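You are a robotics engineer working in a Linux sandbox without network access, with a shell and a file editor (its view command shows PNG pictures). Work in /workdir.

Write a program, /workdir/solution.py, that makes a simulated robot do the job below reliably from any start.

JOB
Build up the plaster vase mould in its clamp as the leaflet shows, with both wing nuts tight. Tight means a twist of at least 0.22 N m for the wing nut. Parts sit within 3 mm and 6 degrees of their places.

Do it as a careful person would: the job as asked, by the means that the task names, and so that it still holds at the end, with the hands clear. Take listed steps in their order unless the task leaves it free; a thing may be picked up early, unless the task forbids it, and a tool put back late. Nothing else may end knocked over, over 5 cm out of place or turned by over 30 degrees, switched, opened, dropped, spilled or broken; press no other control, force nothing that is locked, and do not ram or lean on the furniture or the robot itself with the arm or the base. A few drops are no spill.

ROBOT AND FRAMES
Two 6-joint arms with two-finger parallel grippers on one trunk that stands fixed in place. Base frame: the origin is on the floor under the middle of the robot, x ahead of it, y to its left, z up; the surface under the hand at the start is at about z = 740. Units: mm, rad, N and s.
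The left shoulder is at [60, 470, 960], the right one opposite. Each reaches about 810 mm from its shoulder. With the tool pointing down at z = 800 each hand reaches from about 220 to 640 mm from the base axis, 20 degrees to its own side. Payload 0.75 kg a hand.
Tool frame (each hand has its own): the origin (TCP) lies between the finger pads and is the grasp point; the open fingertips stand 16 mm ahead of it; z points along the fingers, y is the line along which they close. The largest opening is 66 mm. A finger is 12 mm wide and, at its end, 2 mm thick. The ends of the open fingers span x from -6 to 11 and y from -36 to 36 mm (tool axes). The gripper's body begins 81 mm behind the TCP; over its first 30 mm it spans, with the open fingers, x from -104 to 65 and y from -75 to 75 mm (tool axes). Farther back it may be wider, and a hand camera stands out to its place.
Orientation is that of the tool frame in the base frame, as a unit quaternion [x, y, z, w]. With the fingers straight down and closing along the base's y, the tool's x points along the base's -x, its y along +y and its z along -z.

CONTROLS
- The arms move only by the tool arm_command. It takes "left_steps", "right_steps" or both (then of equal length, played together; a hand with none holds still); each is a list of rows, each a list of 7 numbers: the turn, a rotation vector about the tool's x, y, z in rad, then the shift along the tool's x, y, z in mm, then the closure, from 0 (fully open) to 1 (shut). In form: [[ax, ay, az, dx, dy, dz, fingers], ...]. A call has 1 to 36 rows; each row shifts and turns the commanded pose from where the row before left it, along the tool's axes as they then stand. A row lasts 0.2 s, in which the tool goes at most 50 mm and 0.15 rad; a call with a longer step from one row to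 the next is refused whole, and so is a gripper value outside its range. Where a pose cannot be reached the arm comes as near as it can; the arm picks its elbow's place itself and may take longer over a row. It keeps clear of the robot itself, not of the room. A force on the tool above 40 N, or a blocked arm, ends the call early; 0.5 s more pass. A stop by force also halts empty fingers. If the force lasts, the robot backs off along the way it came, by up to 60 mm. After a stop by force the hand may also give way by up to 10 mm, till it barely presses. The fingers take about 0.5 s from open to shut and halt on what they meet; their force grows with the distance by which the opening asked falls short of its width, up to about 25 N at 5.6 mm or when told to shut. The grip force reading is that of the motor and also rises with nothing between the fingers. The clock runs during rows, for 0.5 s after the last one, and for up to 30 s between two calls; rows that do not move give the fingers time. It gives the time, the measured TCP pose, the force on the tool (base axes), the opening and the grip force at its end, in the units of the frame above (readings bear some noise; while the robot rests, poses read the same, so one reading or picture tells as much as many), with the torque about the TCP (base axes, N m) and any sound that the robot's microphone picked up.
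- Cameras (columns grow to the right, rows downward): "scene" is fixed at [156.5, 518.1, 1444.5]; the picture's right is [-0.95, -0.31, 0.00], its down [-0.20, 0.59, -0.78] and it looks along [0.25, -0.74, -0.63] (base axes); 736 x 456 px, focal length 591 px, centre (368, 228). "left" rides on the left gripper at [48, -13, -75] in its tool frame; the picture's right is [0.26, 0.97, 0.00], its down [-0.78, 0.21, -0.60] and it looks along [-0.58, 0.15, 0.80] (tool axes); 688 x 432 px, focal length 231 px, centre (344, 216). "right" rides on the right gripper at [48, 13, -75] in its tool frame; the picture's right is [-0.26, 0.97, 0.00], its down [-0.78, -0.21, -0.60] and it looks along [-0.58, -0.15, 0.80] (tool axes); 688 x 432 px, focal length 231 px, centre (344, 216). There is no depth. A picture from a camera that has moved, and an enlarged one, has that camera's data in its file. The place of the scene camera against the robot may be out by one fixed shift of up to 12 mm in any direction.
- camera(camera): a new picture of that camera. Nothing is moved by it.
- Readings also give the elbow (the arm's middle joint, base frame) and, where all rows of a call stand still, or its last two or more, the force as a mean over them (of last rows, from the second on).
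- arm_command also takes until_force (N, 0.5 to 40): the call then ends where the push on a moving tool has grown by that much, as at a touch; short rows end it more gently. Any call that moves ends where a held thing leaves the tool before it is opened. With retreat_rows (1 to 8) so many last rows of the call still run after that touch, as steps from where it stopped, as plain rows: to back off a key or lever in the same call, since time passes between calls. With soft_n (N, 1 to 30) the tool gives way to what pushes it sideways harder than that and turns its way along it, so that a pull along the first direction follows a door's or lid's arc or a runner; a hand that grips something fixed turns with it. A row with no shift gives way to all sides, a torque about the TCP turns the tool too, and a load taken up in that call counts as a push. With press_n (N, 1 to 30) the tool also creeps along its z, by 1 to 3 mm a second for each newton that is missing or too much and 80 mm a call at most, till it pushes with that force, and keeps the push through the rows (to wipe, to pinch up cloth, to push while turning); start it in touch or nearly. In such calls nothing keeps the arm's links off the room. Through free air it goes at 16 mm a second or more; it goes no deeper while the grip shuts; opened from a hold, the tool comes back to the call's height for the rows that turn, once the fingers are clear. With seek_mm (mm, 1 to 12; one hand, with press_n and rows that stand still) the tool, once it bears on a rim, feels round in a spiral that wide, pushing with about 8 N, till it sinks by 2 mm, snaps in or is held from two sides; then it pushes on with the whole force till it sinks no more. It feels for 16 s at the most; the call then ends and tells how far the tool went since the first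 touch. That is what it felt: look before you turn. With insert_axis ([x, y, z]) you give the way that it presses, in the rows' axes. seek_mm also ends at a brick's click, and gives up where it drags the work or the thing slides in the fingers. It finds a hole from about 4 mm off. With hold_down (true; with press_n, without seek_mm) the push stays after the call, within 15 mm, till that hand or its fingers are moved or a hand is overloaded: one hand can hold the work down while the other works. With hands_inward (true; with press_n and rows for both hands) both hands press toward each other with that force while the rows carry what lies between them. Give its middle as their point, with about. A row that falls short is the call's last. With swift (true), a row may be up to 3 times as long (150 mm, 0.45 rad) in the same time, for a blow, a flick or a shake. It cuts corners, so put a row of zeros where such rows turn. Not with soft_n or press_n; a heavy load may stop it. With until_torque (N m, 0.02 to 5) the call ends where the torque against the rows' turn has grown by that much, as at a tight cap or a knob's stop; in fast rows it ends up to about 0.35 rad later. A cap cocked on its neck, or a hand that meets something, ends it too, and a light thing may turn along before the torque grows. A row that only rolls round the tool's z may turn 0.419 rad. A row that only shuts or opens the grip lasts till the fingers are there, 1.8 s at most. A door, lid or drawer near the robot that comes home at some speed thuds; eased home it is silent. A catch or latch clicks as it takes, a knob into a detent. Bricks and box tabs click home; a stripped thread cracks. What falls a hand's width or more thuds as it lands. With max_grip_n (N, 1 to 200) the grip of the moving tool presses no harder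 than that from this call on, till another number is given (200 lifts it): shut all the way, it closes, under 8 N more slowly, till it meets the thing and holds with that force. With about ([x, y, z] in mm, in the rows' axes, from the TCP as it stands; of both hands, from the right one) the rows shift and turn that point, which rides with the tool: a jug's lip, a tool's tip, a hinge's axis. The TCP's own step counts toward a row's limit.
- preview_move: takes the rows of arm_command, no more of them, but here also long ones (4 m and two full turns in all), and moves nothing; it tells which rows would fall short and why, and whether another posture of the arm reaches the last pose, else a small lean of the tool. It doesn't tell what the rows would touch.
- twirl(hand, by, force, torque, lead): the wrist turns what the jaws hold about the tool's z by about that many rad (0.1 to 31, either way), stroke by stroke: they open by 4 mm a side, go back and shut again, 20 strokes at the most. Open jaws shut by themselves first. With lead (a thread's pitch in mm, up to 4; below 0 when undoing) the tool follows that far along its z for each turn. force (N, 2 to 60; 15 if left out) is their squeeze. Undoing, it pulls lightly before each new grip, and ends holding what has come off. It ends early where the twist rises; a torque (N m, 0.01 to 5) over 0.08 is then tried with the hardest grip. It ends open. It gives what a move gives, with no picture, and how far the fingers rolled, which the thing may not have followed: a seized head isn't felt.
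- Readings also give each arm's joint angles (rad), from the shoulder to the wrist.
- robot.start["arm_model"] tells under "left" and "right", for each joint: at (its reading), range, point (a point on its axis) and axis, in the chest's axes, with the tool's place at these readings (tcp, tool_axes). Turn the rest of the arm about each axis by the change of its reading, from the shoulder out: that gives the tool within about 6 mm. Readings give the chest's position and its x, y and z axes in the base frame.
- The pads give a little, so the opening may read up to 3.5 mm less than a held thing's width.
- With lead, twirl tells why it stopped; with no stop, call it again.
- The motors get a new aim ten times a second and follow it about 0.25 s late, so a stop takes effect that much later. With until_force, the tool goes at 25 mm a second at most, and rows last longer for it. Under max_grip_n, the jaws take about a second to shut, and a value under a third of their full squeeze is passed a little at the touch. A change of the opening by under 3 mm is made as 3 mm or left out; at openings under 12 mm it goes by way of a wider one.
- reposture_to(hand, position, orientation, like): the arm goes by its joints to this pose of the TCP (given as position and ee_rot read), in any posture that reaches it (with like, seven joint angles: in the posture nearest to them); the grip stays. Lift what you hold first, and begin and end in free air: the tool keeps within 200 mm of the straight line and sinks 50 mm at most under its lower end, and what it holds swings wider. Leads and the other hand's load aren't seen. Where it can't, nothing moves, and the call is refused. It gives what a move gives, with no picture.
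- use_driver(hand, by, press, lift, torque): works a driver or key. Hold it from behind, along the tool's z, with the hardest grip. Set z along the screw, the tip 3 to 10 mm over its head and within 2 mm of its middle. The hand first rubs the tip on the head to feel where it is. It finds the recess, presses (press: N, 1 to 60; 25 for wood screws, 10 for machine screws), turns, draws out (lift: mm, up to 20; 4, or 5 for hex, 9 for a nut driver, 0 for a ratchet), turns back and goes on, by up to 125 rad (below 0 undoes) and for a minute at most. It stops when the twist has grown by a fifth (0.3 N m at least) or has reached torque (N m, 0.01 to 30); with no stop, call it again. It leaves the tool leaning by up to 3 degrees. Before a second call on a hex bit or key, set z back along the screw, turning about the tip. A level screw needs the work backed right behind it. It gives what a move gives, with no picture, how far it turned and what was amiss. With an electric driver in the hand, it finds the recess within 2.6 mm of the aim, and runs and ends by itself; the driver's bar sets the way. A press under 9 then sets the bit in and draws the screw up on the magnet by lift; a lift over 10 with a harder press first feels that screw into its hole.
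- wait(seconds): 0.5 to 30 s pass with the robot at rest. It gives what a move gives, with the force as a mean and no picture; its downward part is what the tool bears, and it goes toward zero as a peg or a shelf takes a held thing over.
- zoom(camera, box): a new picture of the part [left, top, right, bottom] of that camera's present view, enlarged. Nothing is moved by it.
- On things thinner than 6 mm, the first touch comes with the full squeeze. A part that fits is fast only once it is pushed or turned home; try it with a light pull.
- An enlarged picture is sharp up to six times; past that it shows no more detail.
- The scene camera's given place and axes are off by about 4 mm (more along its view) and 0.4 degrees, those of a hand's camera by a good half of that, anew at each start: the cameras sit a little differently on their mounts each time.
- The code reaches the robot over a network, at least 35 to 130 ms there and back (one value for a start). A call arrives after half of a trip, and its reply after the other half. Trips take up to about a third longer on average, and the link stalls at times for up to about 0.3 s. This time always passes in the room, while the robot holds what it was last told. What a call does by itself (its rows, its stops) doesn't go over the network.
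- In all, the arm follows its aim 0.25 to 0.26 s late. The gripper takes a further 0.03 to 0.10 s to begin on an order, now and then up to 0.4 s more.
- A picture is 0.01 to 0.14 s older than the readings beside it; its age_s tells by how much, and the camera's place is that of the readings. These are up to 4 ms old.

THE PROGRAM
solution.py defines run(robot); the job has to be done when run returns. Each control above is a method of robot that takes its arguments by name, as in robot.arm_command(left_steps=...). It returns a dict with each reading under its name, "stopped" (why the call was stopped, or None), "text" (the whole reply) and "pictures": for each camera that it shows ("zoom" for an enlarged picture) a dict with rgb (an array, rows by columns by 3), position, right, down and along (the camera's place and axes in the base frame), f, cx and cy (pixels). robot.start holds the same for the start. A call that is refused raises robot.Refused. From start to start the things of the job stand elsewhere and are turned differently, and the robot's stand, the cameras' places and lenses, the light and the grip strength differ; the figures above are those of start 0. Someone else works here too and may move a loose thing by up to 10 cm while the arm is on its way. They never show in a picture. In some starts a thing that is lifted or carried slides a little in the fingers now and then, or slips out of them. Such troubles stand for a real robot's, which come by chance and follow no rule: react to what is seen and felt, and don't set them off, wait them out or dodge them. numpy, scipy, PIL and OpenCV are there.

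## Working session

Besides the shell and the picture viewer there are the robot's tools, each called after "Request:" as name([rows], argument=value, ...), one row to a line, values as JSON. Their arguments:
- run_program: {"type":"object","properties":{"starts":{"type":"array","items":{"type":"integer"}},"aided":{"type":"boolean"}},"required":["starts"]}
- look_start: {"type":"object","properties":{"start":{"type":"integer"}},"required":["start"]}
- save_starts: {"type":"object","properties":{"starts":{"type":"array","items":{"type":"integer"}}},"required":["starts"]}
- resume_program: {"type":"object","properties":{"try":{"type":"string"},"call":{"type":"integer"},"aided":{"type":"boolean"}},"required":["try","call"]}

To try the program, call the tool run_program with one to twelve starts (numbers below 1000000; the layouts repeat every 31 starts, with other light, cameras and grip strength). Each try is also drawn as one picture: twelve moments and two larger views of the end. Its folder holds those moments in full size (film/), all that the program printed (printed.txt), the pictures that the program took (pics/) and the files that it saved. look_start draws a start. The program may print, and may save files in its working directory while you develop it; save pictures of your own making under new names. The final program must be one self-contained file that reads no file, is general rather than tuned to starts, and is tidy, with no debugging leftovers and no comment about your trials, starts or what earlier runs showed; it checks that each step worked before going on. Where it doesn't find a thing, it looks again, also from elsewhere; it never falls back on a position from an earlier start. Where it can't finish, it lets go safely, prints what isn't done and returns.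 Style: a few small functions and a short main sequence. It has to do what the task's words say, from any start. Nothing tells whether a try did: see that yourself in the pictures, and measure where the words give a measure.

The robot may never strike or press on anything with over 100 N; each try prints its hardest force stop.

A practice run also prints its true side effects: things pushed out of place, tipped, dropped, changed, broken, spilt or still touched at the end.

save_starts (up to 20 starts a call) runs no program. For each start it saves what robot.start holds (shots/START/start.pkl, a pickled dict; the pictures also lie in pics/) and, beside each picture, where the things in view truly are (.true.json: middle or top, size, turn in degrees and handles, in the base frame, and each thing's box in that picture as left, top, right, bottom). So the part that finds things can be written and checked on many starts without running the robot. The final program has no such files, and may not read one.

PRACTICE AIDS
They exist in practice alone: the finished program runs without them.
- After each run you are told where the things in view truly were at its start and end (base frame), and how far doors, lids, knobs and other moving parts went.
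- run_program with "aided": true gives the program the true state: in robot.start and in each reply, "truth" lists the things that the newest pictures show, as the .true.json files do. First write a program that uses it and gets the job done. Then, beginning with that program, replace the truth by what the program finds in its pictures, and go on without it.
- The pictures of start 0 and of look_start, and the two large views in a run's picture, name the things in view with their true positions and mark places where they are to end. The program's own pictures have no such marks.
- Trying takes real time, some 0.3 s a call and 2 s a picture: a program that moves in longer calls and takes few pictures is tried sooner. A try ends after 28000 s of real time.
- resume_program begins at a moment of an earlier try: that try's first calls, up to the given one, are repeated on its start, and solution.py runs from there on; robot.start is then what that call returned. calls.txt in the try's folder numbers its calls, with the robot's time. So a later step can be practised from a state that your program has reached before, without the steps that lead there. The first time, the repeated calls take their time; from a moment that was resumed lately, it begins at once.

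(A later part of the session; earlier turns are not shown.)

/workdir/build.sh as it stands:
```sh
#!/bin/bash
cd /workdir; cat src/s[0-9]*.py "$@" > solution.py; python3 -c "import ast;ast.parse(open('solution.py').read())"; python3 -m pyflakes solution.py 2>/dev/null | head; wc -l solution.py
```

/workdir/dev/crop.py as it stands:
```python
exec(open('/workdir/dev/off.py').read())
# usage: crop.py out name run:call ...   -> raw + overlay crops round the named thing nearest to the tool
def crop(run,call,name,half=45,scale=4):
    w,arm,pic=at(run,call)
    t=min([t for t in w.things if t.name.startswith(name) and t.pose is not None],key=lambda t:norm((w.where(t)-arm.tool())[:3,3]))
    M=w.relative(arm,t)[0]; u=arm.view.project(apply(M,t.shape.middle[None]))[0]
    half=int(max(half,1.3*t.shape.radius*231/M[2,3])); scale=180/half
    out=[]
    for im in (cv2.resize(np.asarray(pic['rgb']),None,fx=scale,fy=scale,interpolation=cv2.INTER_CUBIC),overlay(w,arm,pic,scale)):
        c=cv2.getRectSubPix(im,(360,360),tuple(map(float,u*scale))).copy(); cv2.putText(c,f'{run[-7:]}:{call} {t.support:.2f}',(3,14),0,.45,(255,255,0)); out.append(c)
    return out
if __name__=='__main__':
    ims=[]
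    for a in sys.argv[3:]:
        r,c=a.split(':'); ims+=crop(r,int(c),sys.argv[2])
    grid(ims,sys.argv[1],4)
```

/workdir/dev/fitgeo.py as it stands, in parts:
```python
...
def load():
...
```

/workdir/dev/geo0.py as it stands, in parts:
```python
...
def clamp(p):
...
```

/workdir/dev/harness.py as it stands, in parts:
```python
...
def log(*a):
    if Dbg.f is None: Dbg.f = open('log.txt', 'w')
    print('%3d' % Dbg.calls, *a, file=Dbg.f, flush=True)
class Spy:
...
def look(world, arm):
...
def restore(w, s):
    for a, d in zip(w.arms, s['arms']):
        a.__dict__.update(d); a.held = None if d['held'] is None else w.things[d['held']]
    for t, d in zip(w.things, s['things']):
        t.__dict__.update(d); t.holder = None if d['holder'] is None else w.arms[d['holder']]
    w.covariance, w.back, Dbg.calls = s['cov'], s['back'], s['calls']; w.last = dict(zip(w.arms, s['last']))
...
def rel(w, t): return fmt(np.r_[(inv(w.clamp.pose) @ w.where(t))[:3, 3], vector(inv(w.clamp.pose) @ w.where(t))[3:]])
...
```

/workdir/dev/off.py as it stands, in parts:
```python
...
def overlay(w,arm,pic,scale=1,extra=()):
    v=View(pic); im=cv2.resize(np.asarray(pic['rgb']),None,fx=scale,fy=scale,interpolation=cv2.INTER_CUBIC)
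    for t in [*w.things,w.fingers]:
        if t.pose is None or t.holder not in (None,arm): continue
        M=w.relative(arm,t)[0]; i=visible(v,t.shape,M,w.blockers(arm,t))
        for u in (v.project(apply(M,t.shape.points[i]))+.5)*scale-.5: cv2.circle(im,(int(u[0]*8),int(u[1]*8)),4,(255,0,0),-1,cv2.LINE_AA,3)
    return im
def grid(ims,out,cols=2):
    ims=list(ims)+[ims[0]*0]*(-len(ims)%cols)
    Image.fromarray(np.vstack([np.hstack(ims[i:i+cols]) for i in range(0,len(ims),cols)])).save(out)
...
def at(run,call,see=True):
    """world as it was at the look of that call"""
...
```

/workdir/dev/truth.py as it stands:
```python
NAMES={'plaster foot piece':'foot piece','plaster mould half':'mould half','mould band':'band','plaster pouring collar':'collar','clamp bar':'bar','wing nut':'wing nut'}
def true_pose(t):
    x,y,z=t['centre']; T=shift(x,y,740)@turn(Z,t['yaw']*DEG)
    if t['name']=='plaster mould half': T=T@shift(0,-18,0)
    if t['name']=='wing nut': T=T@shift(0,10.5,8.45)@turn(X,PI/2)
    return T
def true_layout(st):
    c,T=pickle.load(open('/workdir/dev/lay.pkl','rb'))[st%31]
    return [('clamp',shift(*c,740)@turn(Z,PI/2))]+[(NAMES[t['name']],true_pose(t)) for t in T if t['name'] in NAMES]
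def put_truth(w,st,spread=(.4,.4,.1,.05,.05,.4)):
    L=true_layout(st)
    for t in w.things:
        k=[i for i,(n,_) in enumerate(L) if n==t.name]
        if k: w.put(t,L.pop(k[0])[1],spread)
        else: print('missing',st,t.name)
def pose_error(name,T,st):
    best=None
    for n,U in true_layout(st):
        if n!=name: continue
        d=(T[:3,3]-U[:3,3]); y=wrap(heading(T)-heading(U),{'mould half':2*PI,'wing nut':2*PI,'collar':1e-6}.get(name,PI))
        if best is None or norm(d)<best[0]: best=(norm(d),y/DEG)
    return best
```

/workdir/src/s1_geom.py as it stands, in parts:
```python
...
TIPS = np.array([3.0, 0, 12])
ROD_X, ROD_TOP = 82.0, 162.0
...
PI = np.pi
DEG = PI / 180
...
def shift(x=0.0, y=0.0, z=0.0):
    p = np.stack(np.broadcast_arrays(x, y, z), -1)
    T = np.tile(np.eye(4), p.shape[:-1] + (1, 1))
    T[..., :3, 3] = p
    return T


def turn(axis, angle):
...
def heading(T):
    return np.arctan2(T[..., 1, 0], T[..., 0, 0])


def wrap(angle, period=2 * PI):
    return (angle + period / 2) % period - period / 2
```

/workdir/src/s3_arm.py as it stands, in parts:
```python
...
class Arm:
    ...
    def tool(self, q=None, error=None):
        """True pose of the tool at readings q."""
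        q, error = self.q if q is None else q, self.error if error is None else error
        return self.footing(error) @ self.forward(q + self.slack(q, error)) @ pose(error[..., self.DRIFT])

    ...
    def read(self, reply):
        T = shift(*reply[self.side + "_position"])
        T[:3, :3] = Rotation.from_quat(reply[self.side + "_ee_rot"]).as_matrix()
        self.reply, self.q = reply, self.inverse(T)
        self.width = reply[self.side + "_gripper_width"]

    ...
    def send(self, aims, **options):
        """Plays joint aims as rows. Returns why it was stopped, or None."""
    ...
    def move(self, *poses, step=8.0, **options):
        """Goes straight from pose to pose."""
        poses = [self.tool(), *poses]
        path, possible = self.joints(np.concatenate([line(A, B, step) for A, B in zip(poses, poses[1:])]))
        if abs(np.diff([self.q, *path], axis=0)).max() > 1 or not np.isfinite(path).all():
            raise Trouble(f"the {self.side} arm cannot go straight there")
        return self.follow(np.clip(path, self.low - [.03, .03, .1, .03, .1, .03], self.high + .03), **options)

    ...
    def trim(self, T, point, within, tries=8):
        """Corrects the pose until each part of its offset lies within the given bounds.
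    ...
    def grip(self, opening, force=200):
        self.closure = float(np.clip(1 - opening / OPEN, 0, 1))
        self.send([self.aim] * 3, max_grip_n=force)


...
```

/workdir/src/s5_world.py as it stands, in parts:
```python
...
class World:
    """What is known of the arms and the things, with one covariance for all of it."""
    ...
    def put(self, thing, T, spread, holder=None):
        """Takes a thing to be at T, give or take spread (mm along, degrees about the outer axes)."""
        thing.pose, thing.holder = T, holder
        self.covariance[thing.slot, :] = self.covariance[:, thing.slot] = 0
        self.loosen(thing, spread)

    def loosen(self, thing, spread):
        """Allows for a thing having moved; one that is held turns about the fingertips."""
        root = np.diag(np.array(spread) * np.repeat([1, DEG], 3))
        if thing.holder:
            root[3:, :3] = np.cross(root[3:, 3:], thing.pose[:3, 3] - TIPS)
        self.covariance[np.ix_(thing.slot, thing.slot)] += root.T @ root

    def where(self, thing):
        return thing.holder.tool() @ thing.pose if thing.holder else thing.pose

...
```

Request:
run_program(starts=[0,1,12,3], aided=true)

```text
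start 0: the program ran to its end; ended at 174 s after 52 calls; force stops 1, the hardest at 40 N; side effects: none; picture: runs/015_start0/film.png
truly, at the start (base frame, mm): plaster foot piece middle [536.0, -338.0, 754.0], turned -92.0 degrees; plaster mould half middle [522.0, 110.0, 780.0], turned -50.0 degrees; plaster mould half middle [486.0, 21.0, 780.0], turned 177.0 degrees; mould band middle [322.0, -350.0, 748.0], turned 98.0 degrees; plaster pouring collar middle [341.0, 78.0, 754.0], turned 76.0 degrees; clamp bar middle [258.0, -137.0, 747.0], turned -95.0 degrees; wing nut middle [332.0, 0.0, 748.0], turned 118.0 degrees; wing nut middle [550.0, -73.0, 748.0], turned -128.0 degrees; firing rod middle [355.0, 211.0, 763.0], turned 0.0 degrees; drilled post middle [495.0, 250.0, 838.0], turned -90.0 degrees; firing rod middle [355.0, 251.0, 763.0], turned 0.0 degrees; mould leaflet middle [695.0, -187.0, 873.0], turned -91.0 degrees; firing rod middle [355.0, 291.0, 763.0], turned 0.0 degrees; rod rest middle [400.0, 250.0, 753.0], turned -90.0 degrees
truly, at the end (base frame, mm): plaster foot piece middle [536.0, -338.0, 754.0], turned -92.0 degrees; plaster mould half middle [522.0, 110.0, 780.0], turned -50.0 degrees; plaster mould half middle [486.0, 21.0, 780.0], turned 177.0 degrees; mould band middle [322.0, -350.0, 748.0], turned 98.0 degrees; plaster pouring collar middle [341.0, 78.0, 754.0], turned 76.0 degrees; clamp bar middle [258.0, -137.0, 747.0], turned -95.0 degrees; wing nut middle [332.0, 0.0, 748.0], turned 118.0 degrees; wing nut middle [241.0, 58.0, 750.0], turned -63.0 degrees; firing rod middle [355.0, 211.0, 763.0], turned 0.0 degrees; rod rest middle [400.0, 250.0, 753.0], turned -90.0 degrees; drilled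 post middle [495.0, 250.0, 838.0], turned -90.0 degrees
truly, parts that move: brown post carton left top flap turns from 90 (shut) to 0 (open) degrees: 0 at the start, 0 to 0 on the way, 0 at the end
   pick(world, arm, thing, grasp)
    ~~~~^^^^^^^^^^^^^^^^^^^^^^^^^^
  File "solution.py", line 1267, in g
    r = f(*a, **k); s = after(r, *a, **k)
  File "solution.py", line 1087, in pick
    raise Trouble(f"the fingers missed the {thing.name}")
<run_path>.Trouble: the fingers missed the wing nut

start 1: the program ran to its end; ended at 169 s after 55 calls; force stops 0; side effects: none; picture: runs/015_start1/film.png
truly, at the start (base frame, mm): plaster foot piece middle [546.0, -284.0, 754.0], turned 92.0 degrees; plaster mould half middle [568.0, 117.0, 780.0], turned 34.0 degrees; plaster mould half middle [447.0, 111.0, 780.0], turned 126.0 degrees; mould band middle [353.0, -256.0, 748.0], turned -116.0 degrees; plaster pouring collar middle [328.0, 111.0, 754.0], turned -86.0 degrees; clamp bar middle [330.0, -45.0, 747.0], turned -84.0 degrees; wing nut middle [577.0, -83.0, 748.0], turned -152.0 degrees; wing nut middle [328.0, 177.0, 748.0], turned -124.0 degrees; firing rod middle [405.0, 260.0, 763.0], turned 0.0 degrees; firing rod middle [405.0, 300.0, 763.0], turned 0.0 degrees; drilled post middle [545.0, 300.0, 838.0], turned -90.0 degrees; firing rod middle [405.0, 340.0, 763.0], turned 0.0 degrees; rod rest middle [450.0, 300.0, 753.0], turned -90.0 degrees
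truly, at the end (base frame, mm): plaster foot piece middle [546.0, -284.0, 754.0], turned 92.0 degrees; plaster mould half middle [568.0, 117.0, 780.0], turned 34.0 degrees; plaster mould half middle [447.0, 111.0, 780.0], turned 126.0 degrees; mould band middle [353.0, -256.0, 748.0], turned -116.0 degrees; plaster pouring collar middle [328.0, 111.0, 754.0], turned -86.0 degrees; clamp bar middle [330.0, -45.0, 747.0], turned -84.0 degrees; wing nut middle [284.0, -208.0, 750.0], turned 65.0 degrees; wing nut middle [328.0, 177.0, 748.0], turned -124.0 degrees; firing rod middle [405.0, 300.0, 763.0], turned 0.0 degrees; firing rod middle [405.0, 260.0, 763.0], turned 0.0 degrees; drilled post middle [545.0, 300.0, 838.0], turned -90.0 degrees; rod rest middle [450.0, 300.0, 753.0], turned -90.0 degrees; mould leaflet middle [744.0, -135.0, 873.0], turned -93.0 degrees
   pick(world, arm, thing, grasp)
    ~~~~^^^^^^^^^^^^^^^^^^^^^^^^^^
  File "solution.py", line 1267, in g
    r = f(*a, **k); s = after(r, *a, **k)
  File "solution.py", line 1087, in pick
    raise Trouble(f"the fingers missed the {thing.name}")
<run_path>.Trouble: the fingers missed the wing nut

start 12: the program ran to its end; ended at 167 s after 52 calls; force stops 0; side effects: none; picture: runs/015_start12/film.png
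truly, at the start (base frame, mm): plaster foot piece middle [524.0, -260.0, 754.0], turned -89.0 degrees; plaster mould half middle [496.0, 165.0, 780.0], turned 21.0 degrees; plaster mould half middle [403.0, 105.0, 780.0], turned 86.0 degrees; mould band middle [385.0, -285.0, 748.0], turned -73.0 degrees; plaster pouring collar middle [304.0, 157.0, 754.0], turned 105.0 degrees; clamp bar middle [358.0, -78.0, 747.0], turned -93.0 degrees; wing nut middle [621.0, -192.0, 748.0], turned -83.0 degrees; wing nut middle [581.0, -129.0, 748.0], turned -82.0 degrees; firing rod middle [405.0, 261.0, 763.0], turned 0.0 degrees; firing rod middle [405.0, 301.0, 763.0], turned 0.0 degrees; drilled post middle [545.0, 300.0, 838.0], turned -90.0 degrees; firing rod middle [405.0, 341.0, 763.0], turned 0.0 degrees; rod rest middle [450.0, 300.0, 753.0], turned -90.0 degrees
truly, at the end (base frame, mm): plaster foot piece middle [524.0, -260.0, 754.0], turned -89.0 degrees; plaster mould half middle [496.0, 165.0, 780.0], turned 21.0 degrees; plaster mould half middle [403.0, 105.0, 780.0], turned 86.0 degrees; mould band middle [385.0, -285.0, 748.0], turned -73.0 degrees; plaster pouring collar middle [304.0, 157.0, 754.0], turned 105.0 degrees; clamp bar middle [358.0, -78.0, 747.0], turned -93.0 degrees; wing nut middle [621.0, -192.0, 748.0], turned -83.0 degrees; wing nut middle [288.0, -240.0, 750.0], turned 75.0 degrees; firing rod middle [405.0, 341.0, 763.0], turned 0.0 degrees; firing rod middle [405.0, 301.0, 763.0], turned 0.0 degrees; firing rod middle [405.0, 261.0, 763.0], turned 0.0 degrees; square foot middle [470.0, 460.0, 759.0], turned -90.0 degrees; drilled post middle [545.0, 300.0, 838.0], turned -90.0 degrees; rod rest middle [450.0, 300.0, 753.0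], turned -90.0 degrees
   pick(world, arm, thing, grasp)
    ~~~~^^^^^^^^^^^^^^^^^^^^^^^^^^
  File "solution.py", line 1267, in g
    r = f(*a, **k); s = after(r, *a, **k)
  File "solution.py", line 1087, in pick
    raise Trouble(f"the fingers missed the {thing.name}")
<run_path>.Trouble: the fingers missed the wing nut

start 3: the program ran to its end; ended at 207 s after 83 calls; force stops 0; side effects: mould nut is still touched; picture: runs/015_start3/film.png
truly, at the start (base frame, mm): plaster foot piece middle [553.0, -277.0, 754.0], turned -102.0 degrees; plaster mould half middle [548.0, 121.0, 780.0], turned -98.0 degrees; plaster mould half middle [465.0, 127.0, 780.0], turned 103.0 degrees; mould band middle [340.0, -315.0, 748.0], turned 19.0 degrees; plaster pouring collar middle [303.0, 187.0, 754.0], turned 4.0 degrees; clamp bar middle [317.0, -76.0, 747.0], turned -87.0 degrees; wing nut middle [311.0, 128.0, 748.0], turned 9.0 degrees; wing nut middle [383.0, 6.0, 748.0], turned 59.0 degrees; firing rod middle [405.0, 261.0, 763.0], turned 0.0 degrees; drilled post middle [545.0, 300.0, 838.0], turned -90.0 degrees; firing rod middle [405.0, 301.0, 763.0], turned 0.0 degrees; firing rod middle [405.0, 341.0, 763.0], turned 0.0 degrees; rod rest middle [450.0, 300.0, 753.0], turned -90.0 degrees; square foot middle [470.0, 460.0, 759.0], turned -90.0 degrees; mould leaflet middle [722.0, -130.0, 873.0], turned -90.0 degrees
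truly, at the end (base frame, mm): plaster foot piece middle [553.0, -277.0, 754.0], turned -102.0 degrees; plaster mould half middle [548.0, 121.0, 780.0], turned -98.0 degrees; plaster mould half middle [465.0, 127.0, 780.0], turned 103.0 degrees; mould band middle [340.0, -315.0, 748.0], turned 19.0 degrees; plaster pouring collar middle [303.0, 187.0, 754.0], turned 4.0 degrees; clamp bar middle [317.0, -76.0, 747.0], turned -87.0 degrees; wing nut middle [490.0, -162.0, 909.0], turned 96.0 degrees; wing nut middle [383.0, 6.0, 748.0], turned 59.0 degrees; mould leaflet middle [722.0, -130.0, 873.0], turned -90.0 degrees; firing rod middle [405.0, 341.0, 763.0], turned 0.0 degrees; firing rod middle [405.0, 301.0, 763.0], turned 0.0 degrees; firing rod middle [405.0, 261.0, 763.0], turned 0.0 degrees; drilled post middle [545.0, 300.0, 838.0], turned -90.0 degrees; rod rest middle [450.0, 300.0, 753.0], turned -90.0 degrees
t):
  File "solution.py", line 1304, in run
    check_hold(w, arm); nutlog(w, arm, 'seen'); save(w)
    ~~~~~~~~~~^^^^^^^^
  File "solution.py", line 1101, in check_hold
    raise Trouble(f"the {thing.name} does not show in the fingers")
<run_path>.Trouble: the wing nut does not show in the fingers
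```

```bash
cd /workdir; export OMP_NUM_THREADS=1; for s in 0 1 12; do echo "== $s"; sed -n '/SET_DOWN/,/Traceback/p' runs/015_start$s/log.txt | cut -c1-150 | tail -16; done;  sed -n '/SET_DOWN/,/Traceback/p' runs/015_start3/log.txt | cut -c1-170
```

```text
== 0
 41   move  miss [-1.7 -0.8  0.8 -0.2  0.1  0.4] F [ 3.   9.4 -2.6]
 42 look r fi96 ba94 wi70 dtool [ 1.7  1.2  1.2  0.2  0.2 -0.1] 
 42   release 
 42 PICK right wing nut w38 lean 40 tw 0 at [179.  196.6   8.6  81.8 -44.7 -44.7] t271
 44   travel [-3.2  1.2 -5.4 -0.4  0.8  0.7]
 45 look r fi99 ba100 co94 wi93 wi86 dtool [-0.6  3.5  0.1  0.3  0.2  0.2] 
 46   move  miss [-0.9  0.1 -1.7 -0.2  0.4 -0.1] F [1.2 1.3 2.7]
 47 look r fi99 ba100 co95 wi85 dtool [-0.1 -0.3 -0.3 -0.  -0.1  0. ] 
 48   move  miss [ 0.4  1.   0.2  0.3 -0.1 -0. ] F [-3.9 -5.8  2.2]
 48   trim True [ 0.4  1.   0.2  0.3 -0.1 -0. ]
 49   move  miss [-2.1  0.1 -2.4 -0.3  0.1  0.5] F [-2.2 -7.5  6.7]
 50 STOPPED arm_command stopped in row 1 (right hand): the force on the tool passed its limit at 40 N (the readings are from after the stop); the comm
 50   grip 0 -> 3.0 24.5N
 51   grip 54 -> 53.7 0.0N
 52   move  miss [ 3.  -0.2 -0.6 -0.5 -0.5  0.2] F [ 4.2  6.3 -5. ]
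 52 Traceback (most recent call last):
== 1
 41   grip 22.4 -> 22.6 0.0N
 42   move  miss [ 0.5  0.  -2.3 -0.1  0.   0.3] F [ 2.   4.3 -5.2]
 43 look r fi99 cl91 ba99 ba73 fo79 wi67 dtool [-1.4  0.8 -0.1 -0.2 -0.1 -0.1] 
 43   release 
 43 PICK right wing nut w38 lean 40 tw 0 at [-115.1  204.1    8.4   78.8   52.1   52. ] t259
 45   travel [ 1.5 -0.8  1.8 -0.3 -0.5 -0. ]
 46 look r fi100 ba98 ba96 fo79 wi83 dtool [-2.3 -0.2  0.2  0.1 -0.3  0.1] 
 47   move  miss [ 1.1 -0.9  0.5 -0.1  0.1 -0.1] F [-4.4 -5.9  3.8]
 48 look r fi98 ba99 ba96 fo97 wi73 dtool [ 0.5  0.2 -0.1 -0.1  0.   0.1] 
 49   move  miss [-1.3 -1.9 -1.  -0.5  0.1  0.1] F [2.  2.  1.6]
 51   trim True [ 0.5  0.9  1.5  0.1 -0.4  0.1]
 52   move  miss [-0.8 -1.  -1.4 -0.4  0.2 -0.1] F [ 4.8  9.3 -0.9]
 53   grip 0 -> 2.8 33.2N
 54   grip 54 -> 54.3 0.2N
 55   move  miss [ 1.   1.9  3.1  0.6 -0.2  0. ] F [ 4.8  6.2 -3.8]
 55 Traceback (most recent call last):
== 12
 41   grip 22.5 -> 22.4 0.0N
 42   move  miss [-0.5  2.  -1.7  0.2 -0.  -0.1] F [-1.9 -0.6 -4.7]
 43 look r fi99 ba100 ba96 fo88 wi87 dtool [-0.2 -0.4 -0.1 -0.1 -0.1  0.1] 
 43   release 
 43 PICK right wing nut w38 lean 0 tw 0 at [-159.   200.9    8.4   58.4  -84.1  -84.1] t259
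 44   travel [-2.2 -1.2 -3.  -0.4  0.7 -0.4]
 45 look r fi99 cl89 ba100 ba93 fo84 mo93 mo86 co90 wi85 dtool [ 0.5  1.1  0.5 -0.4 -0.1  0.1] 
 46   move  miss [ 0.   1.5  1.6  0.3 -0.  -0.1] F [0.2 0.7 2.7]
 47 look r fi99 cl89 ba99 ba89 mo88 mo90 co89 wi85 dtool [-0.1 -0.1  0.  -0.   0.1  0. ] 
 48   move  miss [ 0.7 -0.1  1.  -0.2  0.1  0.4] F [2.  0.5 2.4]
 48   trim True [ 0.7 -0.1  1.  -0.2  0.1  0.4]
 49   move  miss [ 1.5  1.4 -0.1  0.4 -0.2 -0.2] F [-5.2 -7.1  9.3]
 50   grip 0 -> 12.7 28.6N
 51   grip 54 -> 54.0 0.2N
 52   move  miss [ 0.4 -1.3 -0.9 -0.5  0.   0.1] F [-0.8 -1.4 -4.5]
 52 Traceback (most recent call last):
 30 SET_DOWN  t193
 31   travel [ 1.3 -0.4 -1.6 -0.3 -0.3 -0.1]
 32 look l ba97 co83 wi95 dtool [-0.8 -0.8  1.   0.1  0.2  0.2] dheld[ 0.   1.2  0.2 -1.6 -0.5 -0.2]
 33   move  miss [-0.5  0.1 -1.7  0.2  0.4  0.1] F [ 2.3 -1.6  1.7]
 33   trim True [-0.4  0.  -1.6  0.2  0.4  0.1]
 34   move touch miss [ 0.3  0.5 -2.3  0.2  0.2  0. ] F [-7.4  7.9  5.2]
 35   grip 49.4 -> 49.3 0.0N
 36   move  miss [ 0.5  1.4  1.5 -0.3 -0.3 -0.2] F [ 7.9 -8.4 -5.4]
 37 look l fi97 ba99 co93 wi97 dtool [ 0.  -0.2 -0.   0.1  0.1 -0.1] 
 37   release 
 37 PICK right wing nut w17 lean 11 tw 0 at [ 174.8  203.     0.1   -0.1   -0.1 -179.2] t218
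 39   travel [ 4.2 -2.1 -1.5  0.9  1.3  0.2]
 41   travel [ 3.6 -0.6  8.7  0.9  0.4 -0.4]
 42 look r fi100 mo98 co78 wi83 dtool [-4.7  0.3 -0.4  0.3 -0.   0.1] 
 43   move  miss [ 0.4  0.9  6.   0.8  0.3 -0. ] F [2.8 3.9 2.5]
 44 look r fi100 mo93 co80 wi90 dtool [ 0.1  0.3  0.4  0.  -0.2  0. ] 
 45   move  miss [ 0.5 -1.5  0.6 -0.  -0.2 -0.1] F [-1.5 -4.6  2.3]
 48   trim True [-0.4  1.3  2.1  0.7 -0.  -0.4]
 49   move  miss [-0.3  1.  -1.3  0.2  0.   0. ] F [ -5.  -10.4   2.5]
 50   grip 0 -> 15.7 33.6N
 51   move  miss [ 0.4  2.4  7.1  0.5 -0.1  0. ] F [ 0.5  1.3 -4.5]
 52 look r mo97 co86 wi96 dtool [ 0.2 -0.3 -0.2 -0.   0.  -0. ] dheld[ 0.7  0.6 -1.   0.5 -0.1 -0.3]
 52   pick in hand vs plan [-0.3  0.3 -2.3  0.5  0.1 -0.2]
 52 SAVED 52
 52 INSERT  t261
 53   travel [ 1.4 -2.2 -3.1 -1.1 -0.1 -0.1]
 54 look r cl86 ba88 co80 wi72 wi94 dtool [-0.7  1.4  0.4 -0.2  0.1  0.1] dheld[ 0.4  0.   0.3  0.2 -0.5  0.1]
 55   move  miss [ 0.4  0.9 -1.  -0.2  0.2 -0.1] F [-0.6 -0.9  3.4]
 56 look r cl85 ba93 co91 wi82 wi92 dtool [-0.   0.1 -0.3  0.  -0.   0. ] dheld[ 0.1  0.   0.   0.1 -0.2  0. ]
 57   move  miss [-0.1 -0.7  1.7 -0.1  0.1 -0.3] F [-6.4 -3.8 -1.2]
 65   trim False [ 1.7  2.2  1.6  0.9 -0.4  0.2]
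 66 look r cl87 ba92 co89 wi87 wi93 dtool [ 0.1  0.2 -0.   0.   0.  -0.1] dheld[ 0.   0.   0.   0.1 -0.1 -0.1]
 73   trim True [ 0.2 -0.1 -0.  -0.2 -0.2  0.1]
 74 look r cl85 ba96 co87 wi82 wi95 dtool [-0.3  0.1  0.   0.   0.   0. ] dheld[-0.   0.  -0.  -0.   0.1  0. ]
 75   move touch miss [-0.3 -0.3 -3.5 -0.1  0.   0.1] F [ 3.5 -0.3  9.8]
 76 look r cl86 ba95 co84 wi94 wi60 dtool [ 0.2 -0.1  0.  -0.  -0.1 -0. ] dheld[-0.7  0.  -0.3  0.2 -0.4  0.9]
 76   insert [ -81.     0.3  159.2   -0.3   -0.4 -149.2]
 76 SAVED 76
 76 NUT on [ -81.     0.3  159.2   -0.3   -0.4 -149.2] F [ 3.5 -0.3  9.8] Tq [-12.  24.   9.] w 15.7 roll -1.63
 77 NUT turned 45 [-81.   -0.3 159.1  -0.1   0.2 164.9] F [8.7 3.8 2.4] Tq [-11.  25.   9.] w 15.7 roll -0.83
 78 NUT turned 90 [-81.5  -0.7 159.   -0.5   0.4 120. ] F [ 7.6  4.5 -1.5] Tq [-10.  10.   3.] w 15.7 roll 0.08
 79 NUT turned 135 [-82.1   0.5 158.6  -0.3  -0.   75.3] F [-7.7 -6.4 -0.7] Tq [  1. -14.   6.] w 14.8 roll 0.98
 80 NUT turned 180 [-81.8   0.8 158.5  -0.3  -0.   29.9] F [-9.  -8.3 -0.4] Tq [  2. -17.  10.] w 14.8 roll 1.77
 81 NUT turned 225 [-81.5   0.5 158.4   0.    0.  -15. ] F [-4.4 -3.9  3.6] Tq [-14.  16.   8.] w 14.8 roll 2.48
 82 look r cl88 ba100 ba87 fo78 wi53 dtool [-0.9  0.4  0.9 -0.3  0.1 -0.1] dheld[-1.3  0.1 -0.  -0.   0.2 -0.3]
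 83 look r cl86 ba100 ba88 fo81 wi!44 dtool [-0.   0.1 -0.  -0.1  0.   0. ] dheld[ 0. -0. -0. -0. -0.  0.]
 83 Traceback (most recent call last):
```

```bash
cd /workdir; export OMP_NUM_THREADS=1; python3 dev/crop.py /tmp/c.png wing 015_start3:74 015_start3:76 015_start3:82 015_start0:45 015_start1:46 015_start12:47; grep -c . runs/015_start3/calls.txt; grep TEXT runs/015_start3/log.txt
```

```text
83
```

View /tmp/c.png

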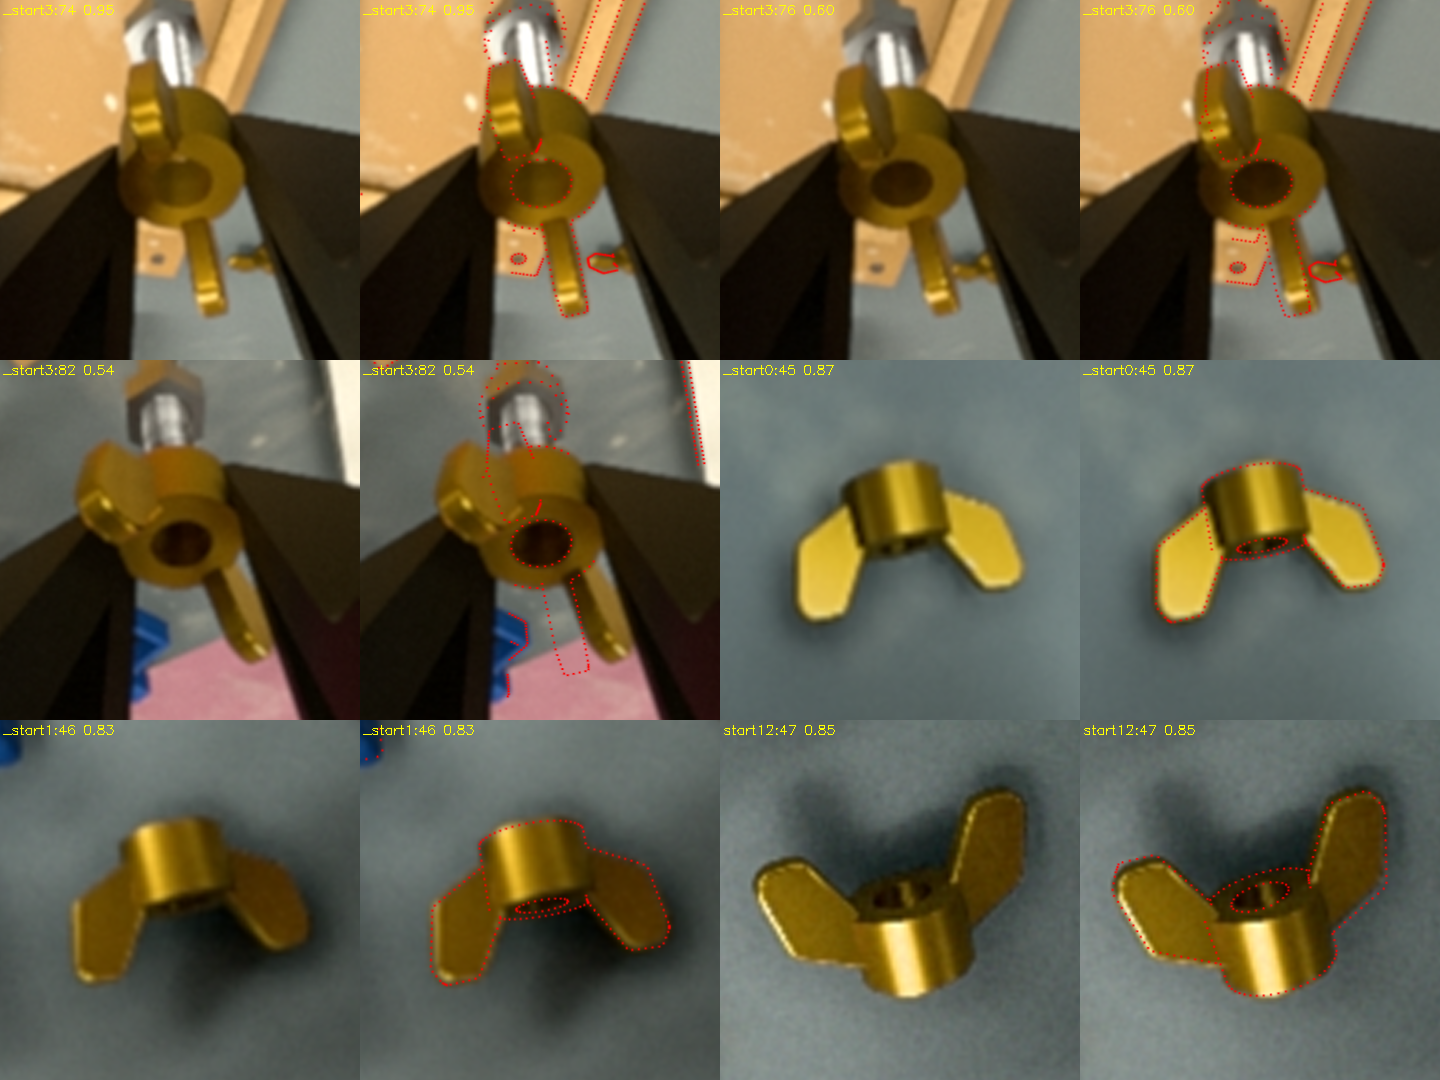

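```bash
cd /workdir; export OMP_NUM_THREADS=1; cat > dev/res.py <<'E'
"""res.py RUN CALL: writes dev/state.py with that saved state, for resume_program"""
import pickle,sys,base64,zlib,os
import numpy as np
run,call=sys.argv[1],int(sys.argv[2])
S=pickle.load(open('/workdir/runs/009_start1/log.pkl','rb'))['start']
S={k:v for k,v in S.items() if k not in('truth','text')}; S['pictures']={k:{a:b for a,b in v.items() if a!='rgb'} for k,v in S['pictures'].items()}
f=f'/workdir/runs/{run}/state{call:03d}.pkl'
if not os.path.exists(f): f=f'/workdir/runs/{run}/ov/{call:03d}.pkl'
blob=base64.b64encode(zlib.compress(pickle.dumps((S,pickle.load(open(f,'rb')))))).decode()
open('/workdir/dev/state.py','w').write(f'''
def resumed(robot):
    import base64, zlib, types
    S, state = pickle.loads(zlib.decompress(base64.b64decode("{blob}")))
    w = World(types.SimpleNamespace(start=S)); restore(w, state); w.robot = Spy(robot)
    for a in w.arms:
        a.robot = w.robot; q = a.q; a.read(robot.start)
        if abs(q - a.q).max() > .01: a.aim = a.q + a.sag + a.play * a.way
    return w
''')
E
cat > dev/x4.py <<'E'
def nutlog(w, arm, what, n):
    s = arm.side
    log('NUT', what, rel(w, n), 'F', np.array(arm.reply[s + '_force']), 'Tq', (100 * np.array(arm.reply[s + '_ft_torque'])).round(), 'w', arm.width, 'roll %.2f %.2f' % (arm.q[5], arm.aim[5]))
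def roll(arm, to, **k):
    aim = arm.aim.copy(); aim[5] = to
    return arm.send([aim, aim], **k)
def run(robot):
    w = resumed(robot); arm = w.arms[0]; n = arm.held
    try:
        if arm.q[5] < 2:
            nutlog(w, arm, 'start', n)
            for k in range(3):
                arm.move(shift(z=4) @ arm.tool(), step=2, touching=True); nutlog(w, arm, 'pulled', n)
            w.loosen(n, [1, 1, 3, 2, 2, 10]); look(w, arm); nutlog(w, arm, 'seen', n)
            return
        arm.held = None; w.put(n, w.where(n), [1, 1, 1, 2, 2, 20]); arm.grip(26); look(w, arm); nutlog(w, arm, 'free', n)
        arm.grip(48); look(w, arm); nutlog(w, arm, 'free', n)
        T = arm.tool(); T = shift(*(w.clamp.pose @ [-ROD_X, 0, 161, 1])[:3] - (T @ [0, 0, 16.4, 1])[:3]) @ T
        arm.move(T); arm.trim(T, TIPS, [1, 1, 1, .05, .05, .1]); look(w, arm); nutlog(w, arm, 'centred', n)
        for k in range(8):
            a = heading(inv(arm.tool()) @ n.pose)
            r0 = -2.9 + (arm.q[5] + a + 2.9) % PI
            roll(arm, r0); arm.grip(24); r1 = 2.9; roll(arm, r1); nutlog(w, arm, 'stroke %.2f' % r0, n)
            arm.grip(48)
            n.pose = n.pose @ turn(Z, -(r1 - r0 - 1)); w.loosen(n, [.3, .3, 1, 1, 1, 20]); look(w, arm); nutlog(w, arm, 'seen %.0f' % (wrap(heading(inv(arm.tool()) @ n.pose), PI) / DEG), n)
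    except Exception:
        log(traceback.format_exc()); print(traceback.format_exc()[-300:])
E
python3 dev/res.py 015_start3 76; ./build.sh dev/harness.py dev/state.py dev/x4.py
```

```text
1320 solution.py
```

Request:
resume_program(try="015_start3", call=76, aided=true)

```text
start 3: the program ran to its end; ended at 196 s after 4 calls; force stops 0; side effects: mould nut is still touched; picture: runs/016_start3/film.png
truly, at the start (base frame, mm): plaster foot piece middle [553.0, -277.0, 754.0], turned -102.0 degrees; plaster mould half middle [548.0, 121.0, 780.0], turned -98.0 degrees; plaster mould half middle [465.0, 127.0, 780.0], turned 103.0 degrees; mould band middle [340.0, -315.0, 748.0], turned 19.0 degrees; plaster pouring collar middle [303.0, 187.0, 754.0], turned 4.0 degrees; clamp bar middle [317.0, -76.0, 747.0], turned -87.0 degrees; wing nut middle [311.0, 128.0, 748.0], turned 9.0 degrees; wing nut middle [383.0, 6.0, 748.0], turned 59.0 degrees; firing rod middle [405.0, 261.0, 763.0], turned 0.0 degrees; drilled post middle [545.0, 300.0, 838.0], turned -90.0 degrees; firing rod middle [405.0, 301.0, 763.0], turned 0.0 degrees; firing rod middle [405.0, 341.0, 763.0], turned 0.0 degrees; rod rest middle [450.0, 300.0, 753.0], turned -90.0 degrees; square foot middle [470.0, 460.0, 759.0], turned -90.0 degrees; mould leaflet middle [722.0, -130.0, 873.0], turned -90.0 degrees
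truly, at the end (base frame, mm): plaster foot piece middle [553.0, -277.0, 754.0], turned -102.0 degrees; plaster mould half middle [548.0, 121.0, 780.0], turned -98.0 degrees; plaster mould half middle [465.0, 127.0, 780.0], turned 103.0 degrees; mould band middle [340.0, -315.0, 748.0], turned 19.0 degrees; plaster pouring collar middle [303.0, 187.0, 754.0], turned 4.0 degrees; clamp bar middle [317.0, -76.0, 747.0], turned -87.0 degrees; wing nut middle [488.0, -162.0, 923.0], turned -55.0 degrees; wing nut middle [383.0, 6.0, 748.0], turned 59.0 degrees; mould leaflet middle [722.0, -130.0, 873.0], turned -90.0 degrees; firing rod middle [405.0, 341.0, 763.0], turned 0.0 degrees; firing rod middle [405.0, 301.0, 763.0], turned 0.0 degrees; firing rod middle [405.0, 261.0, 763.0], turned 0.0 degrees; square foot middle [470.0, 460.0, 759.0], turned -90.0 degrees; drilled post middle [545.0, 300.0, 838.0], turned -90.0 degrees; rod rest middle [450.0, 300.0, 753.0], turned -90.0 degrees
```

Request:
resume_program(try="015_start3", call=81, aided=true)

```text
start 3: the program ran to its end; ended at 291 s after 47 calls; force stops 0; side effects: none; picture: runs/017_start3/film.png
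truly, at the start (base frame, mm): plaster foot piece middle [553.0, -277.0, 754.0], turned -102.0 degrees; plaster mould half middle [548.0, 121.0, 780.0], turned -98.0 degrees; plaster mould half middle [465.0, 127.0, 780.0], turned 103.0 degrees; mould band middle [340.0, -315.0, 748.0], turned 19.0 degrees; plaster pouring collar middle [303.0, 187.0, 754.0], turned 4.0 degrees; clamp bar middle [317.0, -76.0, 747.0], turned -87.0 degrees; wing nut middle [311.0, 128.0, 748.0], turned 9.0 degrees; wing nut middle [383.0, 6.0, 748.0], turned 59.0 degrees; firing rod middle [405.0, 261.0, 763.0], turned 0.0 degrees; drilled post middle [545.0, 300.0, 838.0], turned -90.0 degrees; firing rod middle [405.0, 301.0, 763.0], turned 0.0 degrees; firing rod middle [405.0, 341.0, 763.0], turned 0.0 degrees; rod rest middle [450.0, 300.0, 753.0], turned -90.0 degrees; square foot middle [470.0, 460.0, 759.0], turned -90.0 degrees; mould leaflet middle [722.0, -130.0, 873.0], turned -90.0 degrees
truly, at the end (base frame, mm): plaster foot piece middle [553.0, -277.0, 754.0], turned -102.0 degrees; plaster mould half middle [548.0, 121.0, 780.0], turned -98.0 degrees; plaster mould half middle [465.0, 127.0, 780.0], turned 103.0 degrees; mould band middle [340.0, -315.0, 748.0], turned 19.0 degrees; plaster pouring collar middle [303.0, 187.0, 754.0], turned 4.0 degrees; clamp bar middle [317.0, -76.0, 747.0], turned -87.0 degrees; wing nut middle [490.0, -162.0, 904.0], turned 94.0 degrees; wing nut middle [383.0, 6.0, 748.0], turned 59.0 degrees; mould leaflet middle [722.0, -130.0, 873.0], turned -90.0 degrees; firing rod middle [405.0, 341.0, 763.0], turned 0.0 degrees; firing rod middle [405.0, 301.0, 763.0], turned 0.0 degrees; firing rod middle [405.0, 261.0, 763.0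], turned 0.0 degrees; square foot middle [470.0, 460.0, 759.0], turned -90.0 degrees; drilled post middle [545.0, 300.0, 838.0], turned -90.0 degrees; rod rest middle [450.0, 300.0, 753.0], turned -90.0 degrees
```

```bash
cd /workdir; grep -E "NUT|TEXT|STOP" runs/016_start3/log.txt | cut -c1-170;  grep -E "NUT|look|TEXT|STOP" runs/017_start3/log.txt | cut -c1-150
```

```text
 76 NUT start [ -80.9    0.4  159.2   -0.3   -0.4 -149.2] F [3.6 0.  9.9] Tq [-11.  22.   4.] w 15.7 roll -1.63 -1.64
 77 NUT pulled [ -80.6    0.5  164.5   -0.9   -0.1 -149.1] F [ 1.7  1.  -0.8] Tq [-3.  7.  2.] w 15.7 roll -1.63 -1.63
 78 NUT pulled [ -81.     1.2  169.    -1.2   -0.  -149.2] F [ 4.6  3.4 -2. ] Tq [ 5. -6. -4.] w 15.7 roll -1.62 -1.61
 79 NUT pulled [ -81.6    2.2  172.9   -1.1    0.1 -149.3] F [ 1.   0.2 -4. ] Tq [ 15. -17.  -4.] w 15.7 roll -1.62 -1.61
 80 NUT seen [ -81.6    1.8  172.8   -1.6   -1.1 -144.7] F [ 1.   0.2 -4. ] Tq [ 15. -17.  -4.] w 15.7 roll -1.62 -1.61
 78 look r fi98 cl87 ba99 ba69 fo75 wi94 dtool [-1.3 -0.8  0.7 -0.2  0.  -0.2] 
 78 NUT free [-84.    1.  157.    1.3  -0.    6.6] F [-9.3 -8.3  0. ] Tq [  5. -14.   1.] w 25.8 roll 2.48 2.48
 80 look r fi100 cl86 ba99 ba60 fo73 wi93 dtool [ 0.  -0.1  0.1 -0.1  0.   0. ] 
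 80 NUT free [-84.1   0.9 157.    1.3  -0.2   6.6] F [-2.7 -1.9  0.2] Tq [-11.   5.  -2.] w 47.8 roll 2.48 2.48
 83 look r fi100 cl88 ba98 ba58 fo76 wi96 dtool [-0.  -0.2 -0.2 -0.  -0.1 -0. ] 
 83 NUT centred [-84.1   1.  157.    1.3  -0.2   6.6] F [-9.5 -8.  -1.5] Tq [ 12. -17.   3.] w 47.8 roll 2.49 2.48
 86 NUT stroke -1.06 [-84.1   1.  157.    1.3  -0.2   6.6] F [3.3 1.7 3.9] Tq [-14.  13.   2.] w 23.8 roll 2.90 2.90
 88 look r fi97 cl79 ba98 ba58 fo79 wi82 wi91 dtool [-0.2  0.  -0.1  0.1 -0.  -0. ] 
 88 NUT seen -40 [ -84.     1.3  156.4    0.6    1.1 -179.9] F [-10.3  -8.4  -1.5] Tq [ 10. -19.   0.] w 47.8 roll 2.90 2.90
 91 NUT stroke -0.95 [ -84.     1.3  156.4    0.6    1.1 -179.9] F [-8.8 -7.  -2.5] Tq [ 16. -15.   8.] w 24.1 roll 2.89 2.90
 93 look r fi99 cl79 ba98 ba55 fo76 wi85 wi83 dtool [ 0.1 -0.1  0.3  0.   0.   0. ] 
 93 NUT seen -56 [-84.    1.5 155.7   0.6  -1.5  15. ] F [-5.7 -4.7 -0.8] Tq [14. -8.  4.] w 48.1 roll 2.90 2.90
 96 NUT stroke -1.22 [-84.    1.5 155.7   0.6  -1.5  15. ] F [-5.2 -4.  -1.4] Tq [-1. 10.  8.] w 24.4 roll 2.90 2.90
 98 look r fi97 cl78 ba98 ba56 fo79 wi87 wi80 dtool [-0.1  0.  -0.2 -0.  -0.  -0. ] 
 98 NUT seen -56 [ -83.9    1.4  155.     3.1    0.7 -164.8] F [ 1.3 -0.1  1.5] Tq [-9. 18. -2.] w 48.4 roll 2.90 2.90
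101 NUT stroke -1.22 [ -83.9    1.4  155.     3.1    0.7 -164.8] F [-1.7 -0.6  0.8] Tq [-1.  7.  3.] w 24.4 roll 2.90 2.90
103 look r fi97 cl79 ba97 ba60 fo76 wi82 wi89 dtool [ 0.2 -0.1 -0.  -0.1 -0.1  0. ] 
103 NUT seen -46 [-83.7   1.5 154.6   1.6  -1.4   5.7] F [-2.2 -2.   0.5] Tq [-2. -3. -2.] w 48.4 roll 2.90 2.90
106 NUT stroke -1.05 [-83.7   1.5 154.6   1.6  -1.4   5.7] F [-1.  -0.9  1.5] Tq [-11.   7.   1.] w 24.4 roll 2.90 2.90
108 look r fi96 cl78 ba96 ba61 fo77 wi80 wi94 dtool [-0.2  0.3 -0.   0.1  0.1  0. ] 
108 NUT seen -45 [ -83.6    1.4  154.3    1.2    3.4 -175.7] F [2.1 2.  2.3] Tq [-9. 19.  4.] w 48.4 roll 2.90 2.90
111 NUT stroke -1.02 [ -83.6    1.4  154.3    1.2    3.4 -175.7] F [4.  1.8 2.4] Tq [-16.  10.  -3.] w 24.4 roll 2.90 2.90
113 look r fi96 cl76 ba97 ba62 fo75 wi82 wi93 dtool [ 0.2  0.  -0.1 -0.1 -0.1 -0. ] 
113 NUT seen -44 [-83.6   1.4 153.6   2.6  -0.4   2.9] F [2.3 1.8 1.8] Tq [-7. 16.  2.] w 47.6 roll 2.90 2.90
116 NUT stroke -1.00 [-83.6   1.4 153.6   2.6  -0.4   2.9] F [-3.9 -3.   0.7] Tq [3. 2. 4.] w 24.6 roll 2.90 2.90
118 look r fi98 cl78 ba97 ba58 fo78 wi80 wi92 dtool [-0.  -0.   0.2  0.   0.  -0. ] 
118 NUT seen -51 [ -83.5    1.4  153.1    0.9    3.3 -169.5] F [4.9 3.6 1.6] Tq [-8. 22.  1.] w 47.6 roll 2.90 2.90
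121 NUT stroke -1.13 [ -83.5    1.4  153.1    0.9    3.3 -169.5] F [5.1 3.6 2.3] Tq [-11.  19.  -2.] w 23.5 roll 2.90 2.90
123 look r fi98 cl79 ba97 ba59 fo76 wi83 wi90 dtool [-0.  -0.  -0.2 -0.  -0.  -0. ] 
123 NUT seen -44 [-83.5   1.3 152.4   1.9  -0.6   3.7] F [5.1 4.3 1.6] Tq [-14.  14.   1.] w 47.6 roll 2.90 2.90
```

```bash
cd /workdir; export OMP_NUM_THREADS=1; cat > /tmp/a.py <<'E'
exec(open('/workdir/dev/off.py').read())
ims=[]
for run,c in (('015_start3',56),('017_start3',123)):
    w,arm,pic=at(run,c)
    im=overlay(w,arm,pic,3); ims.append(im[0:760,500:1900])
grid(ims,'/tmp/c.png',1)
E
python3 /tmp/a.py
```

```text
(no output)
```

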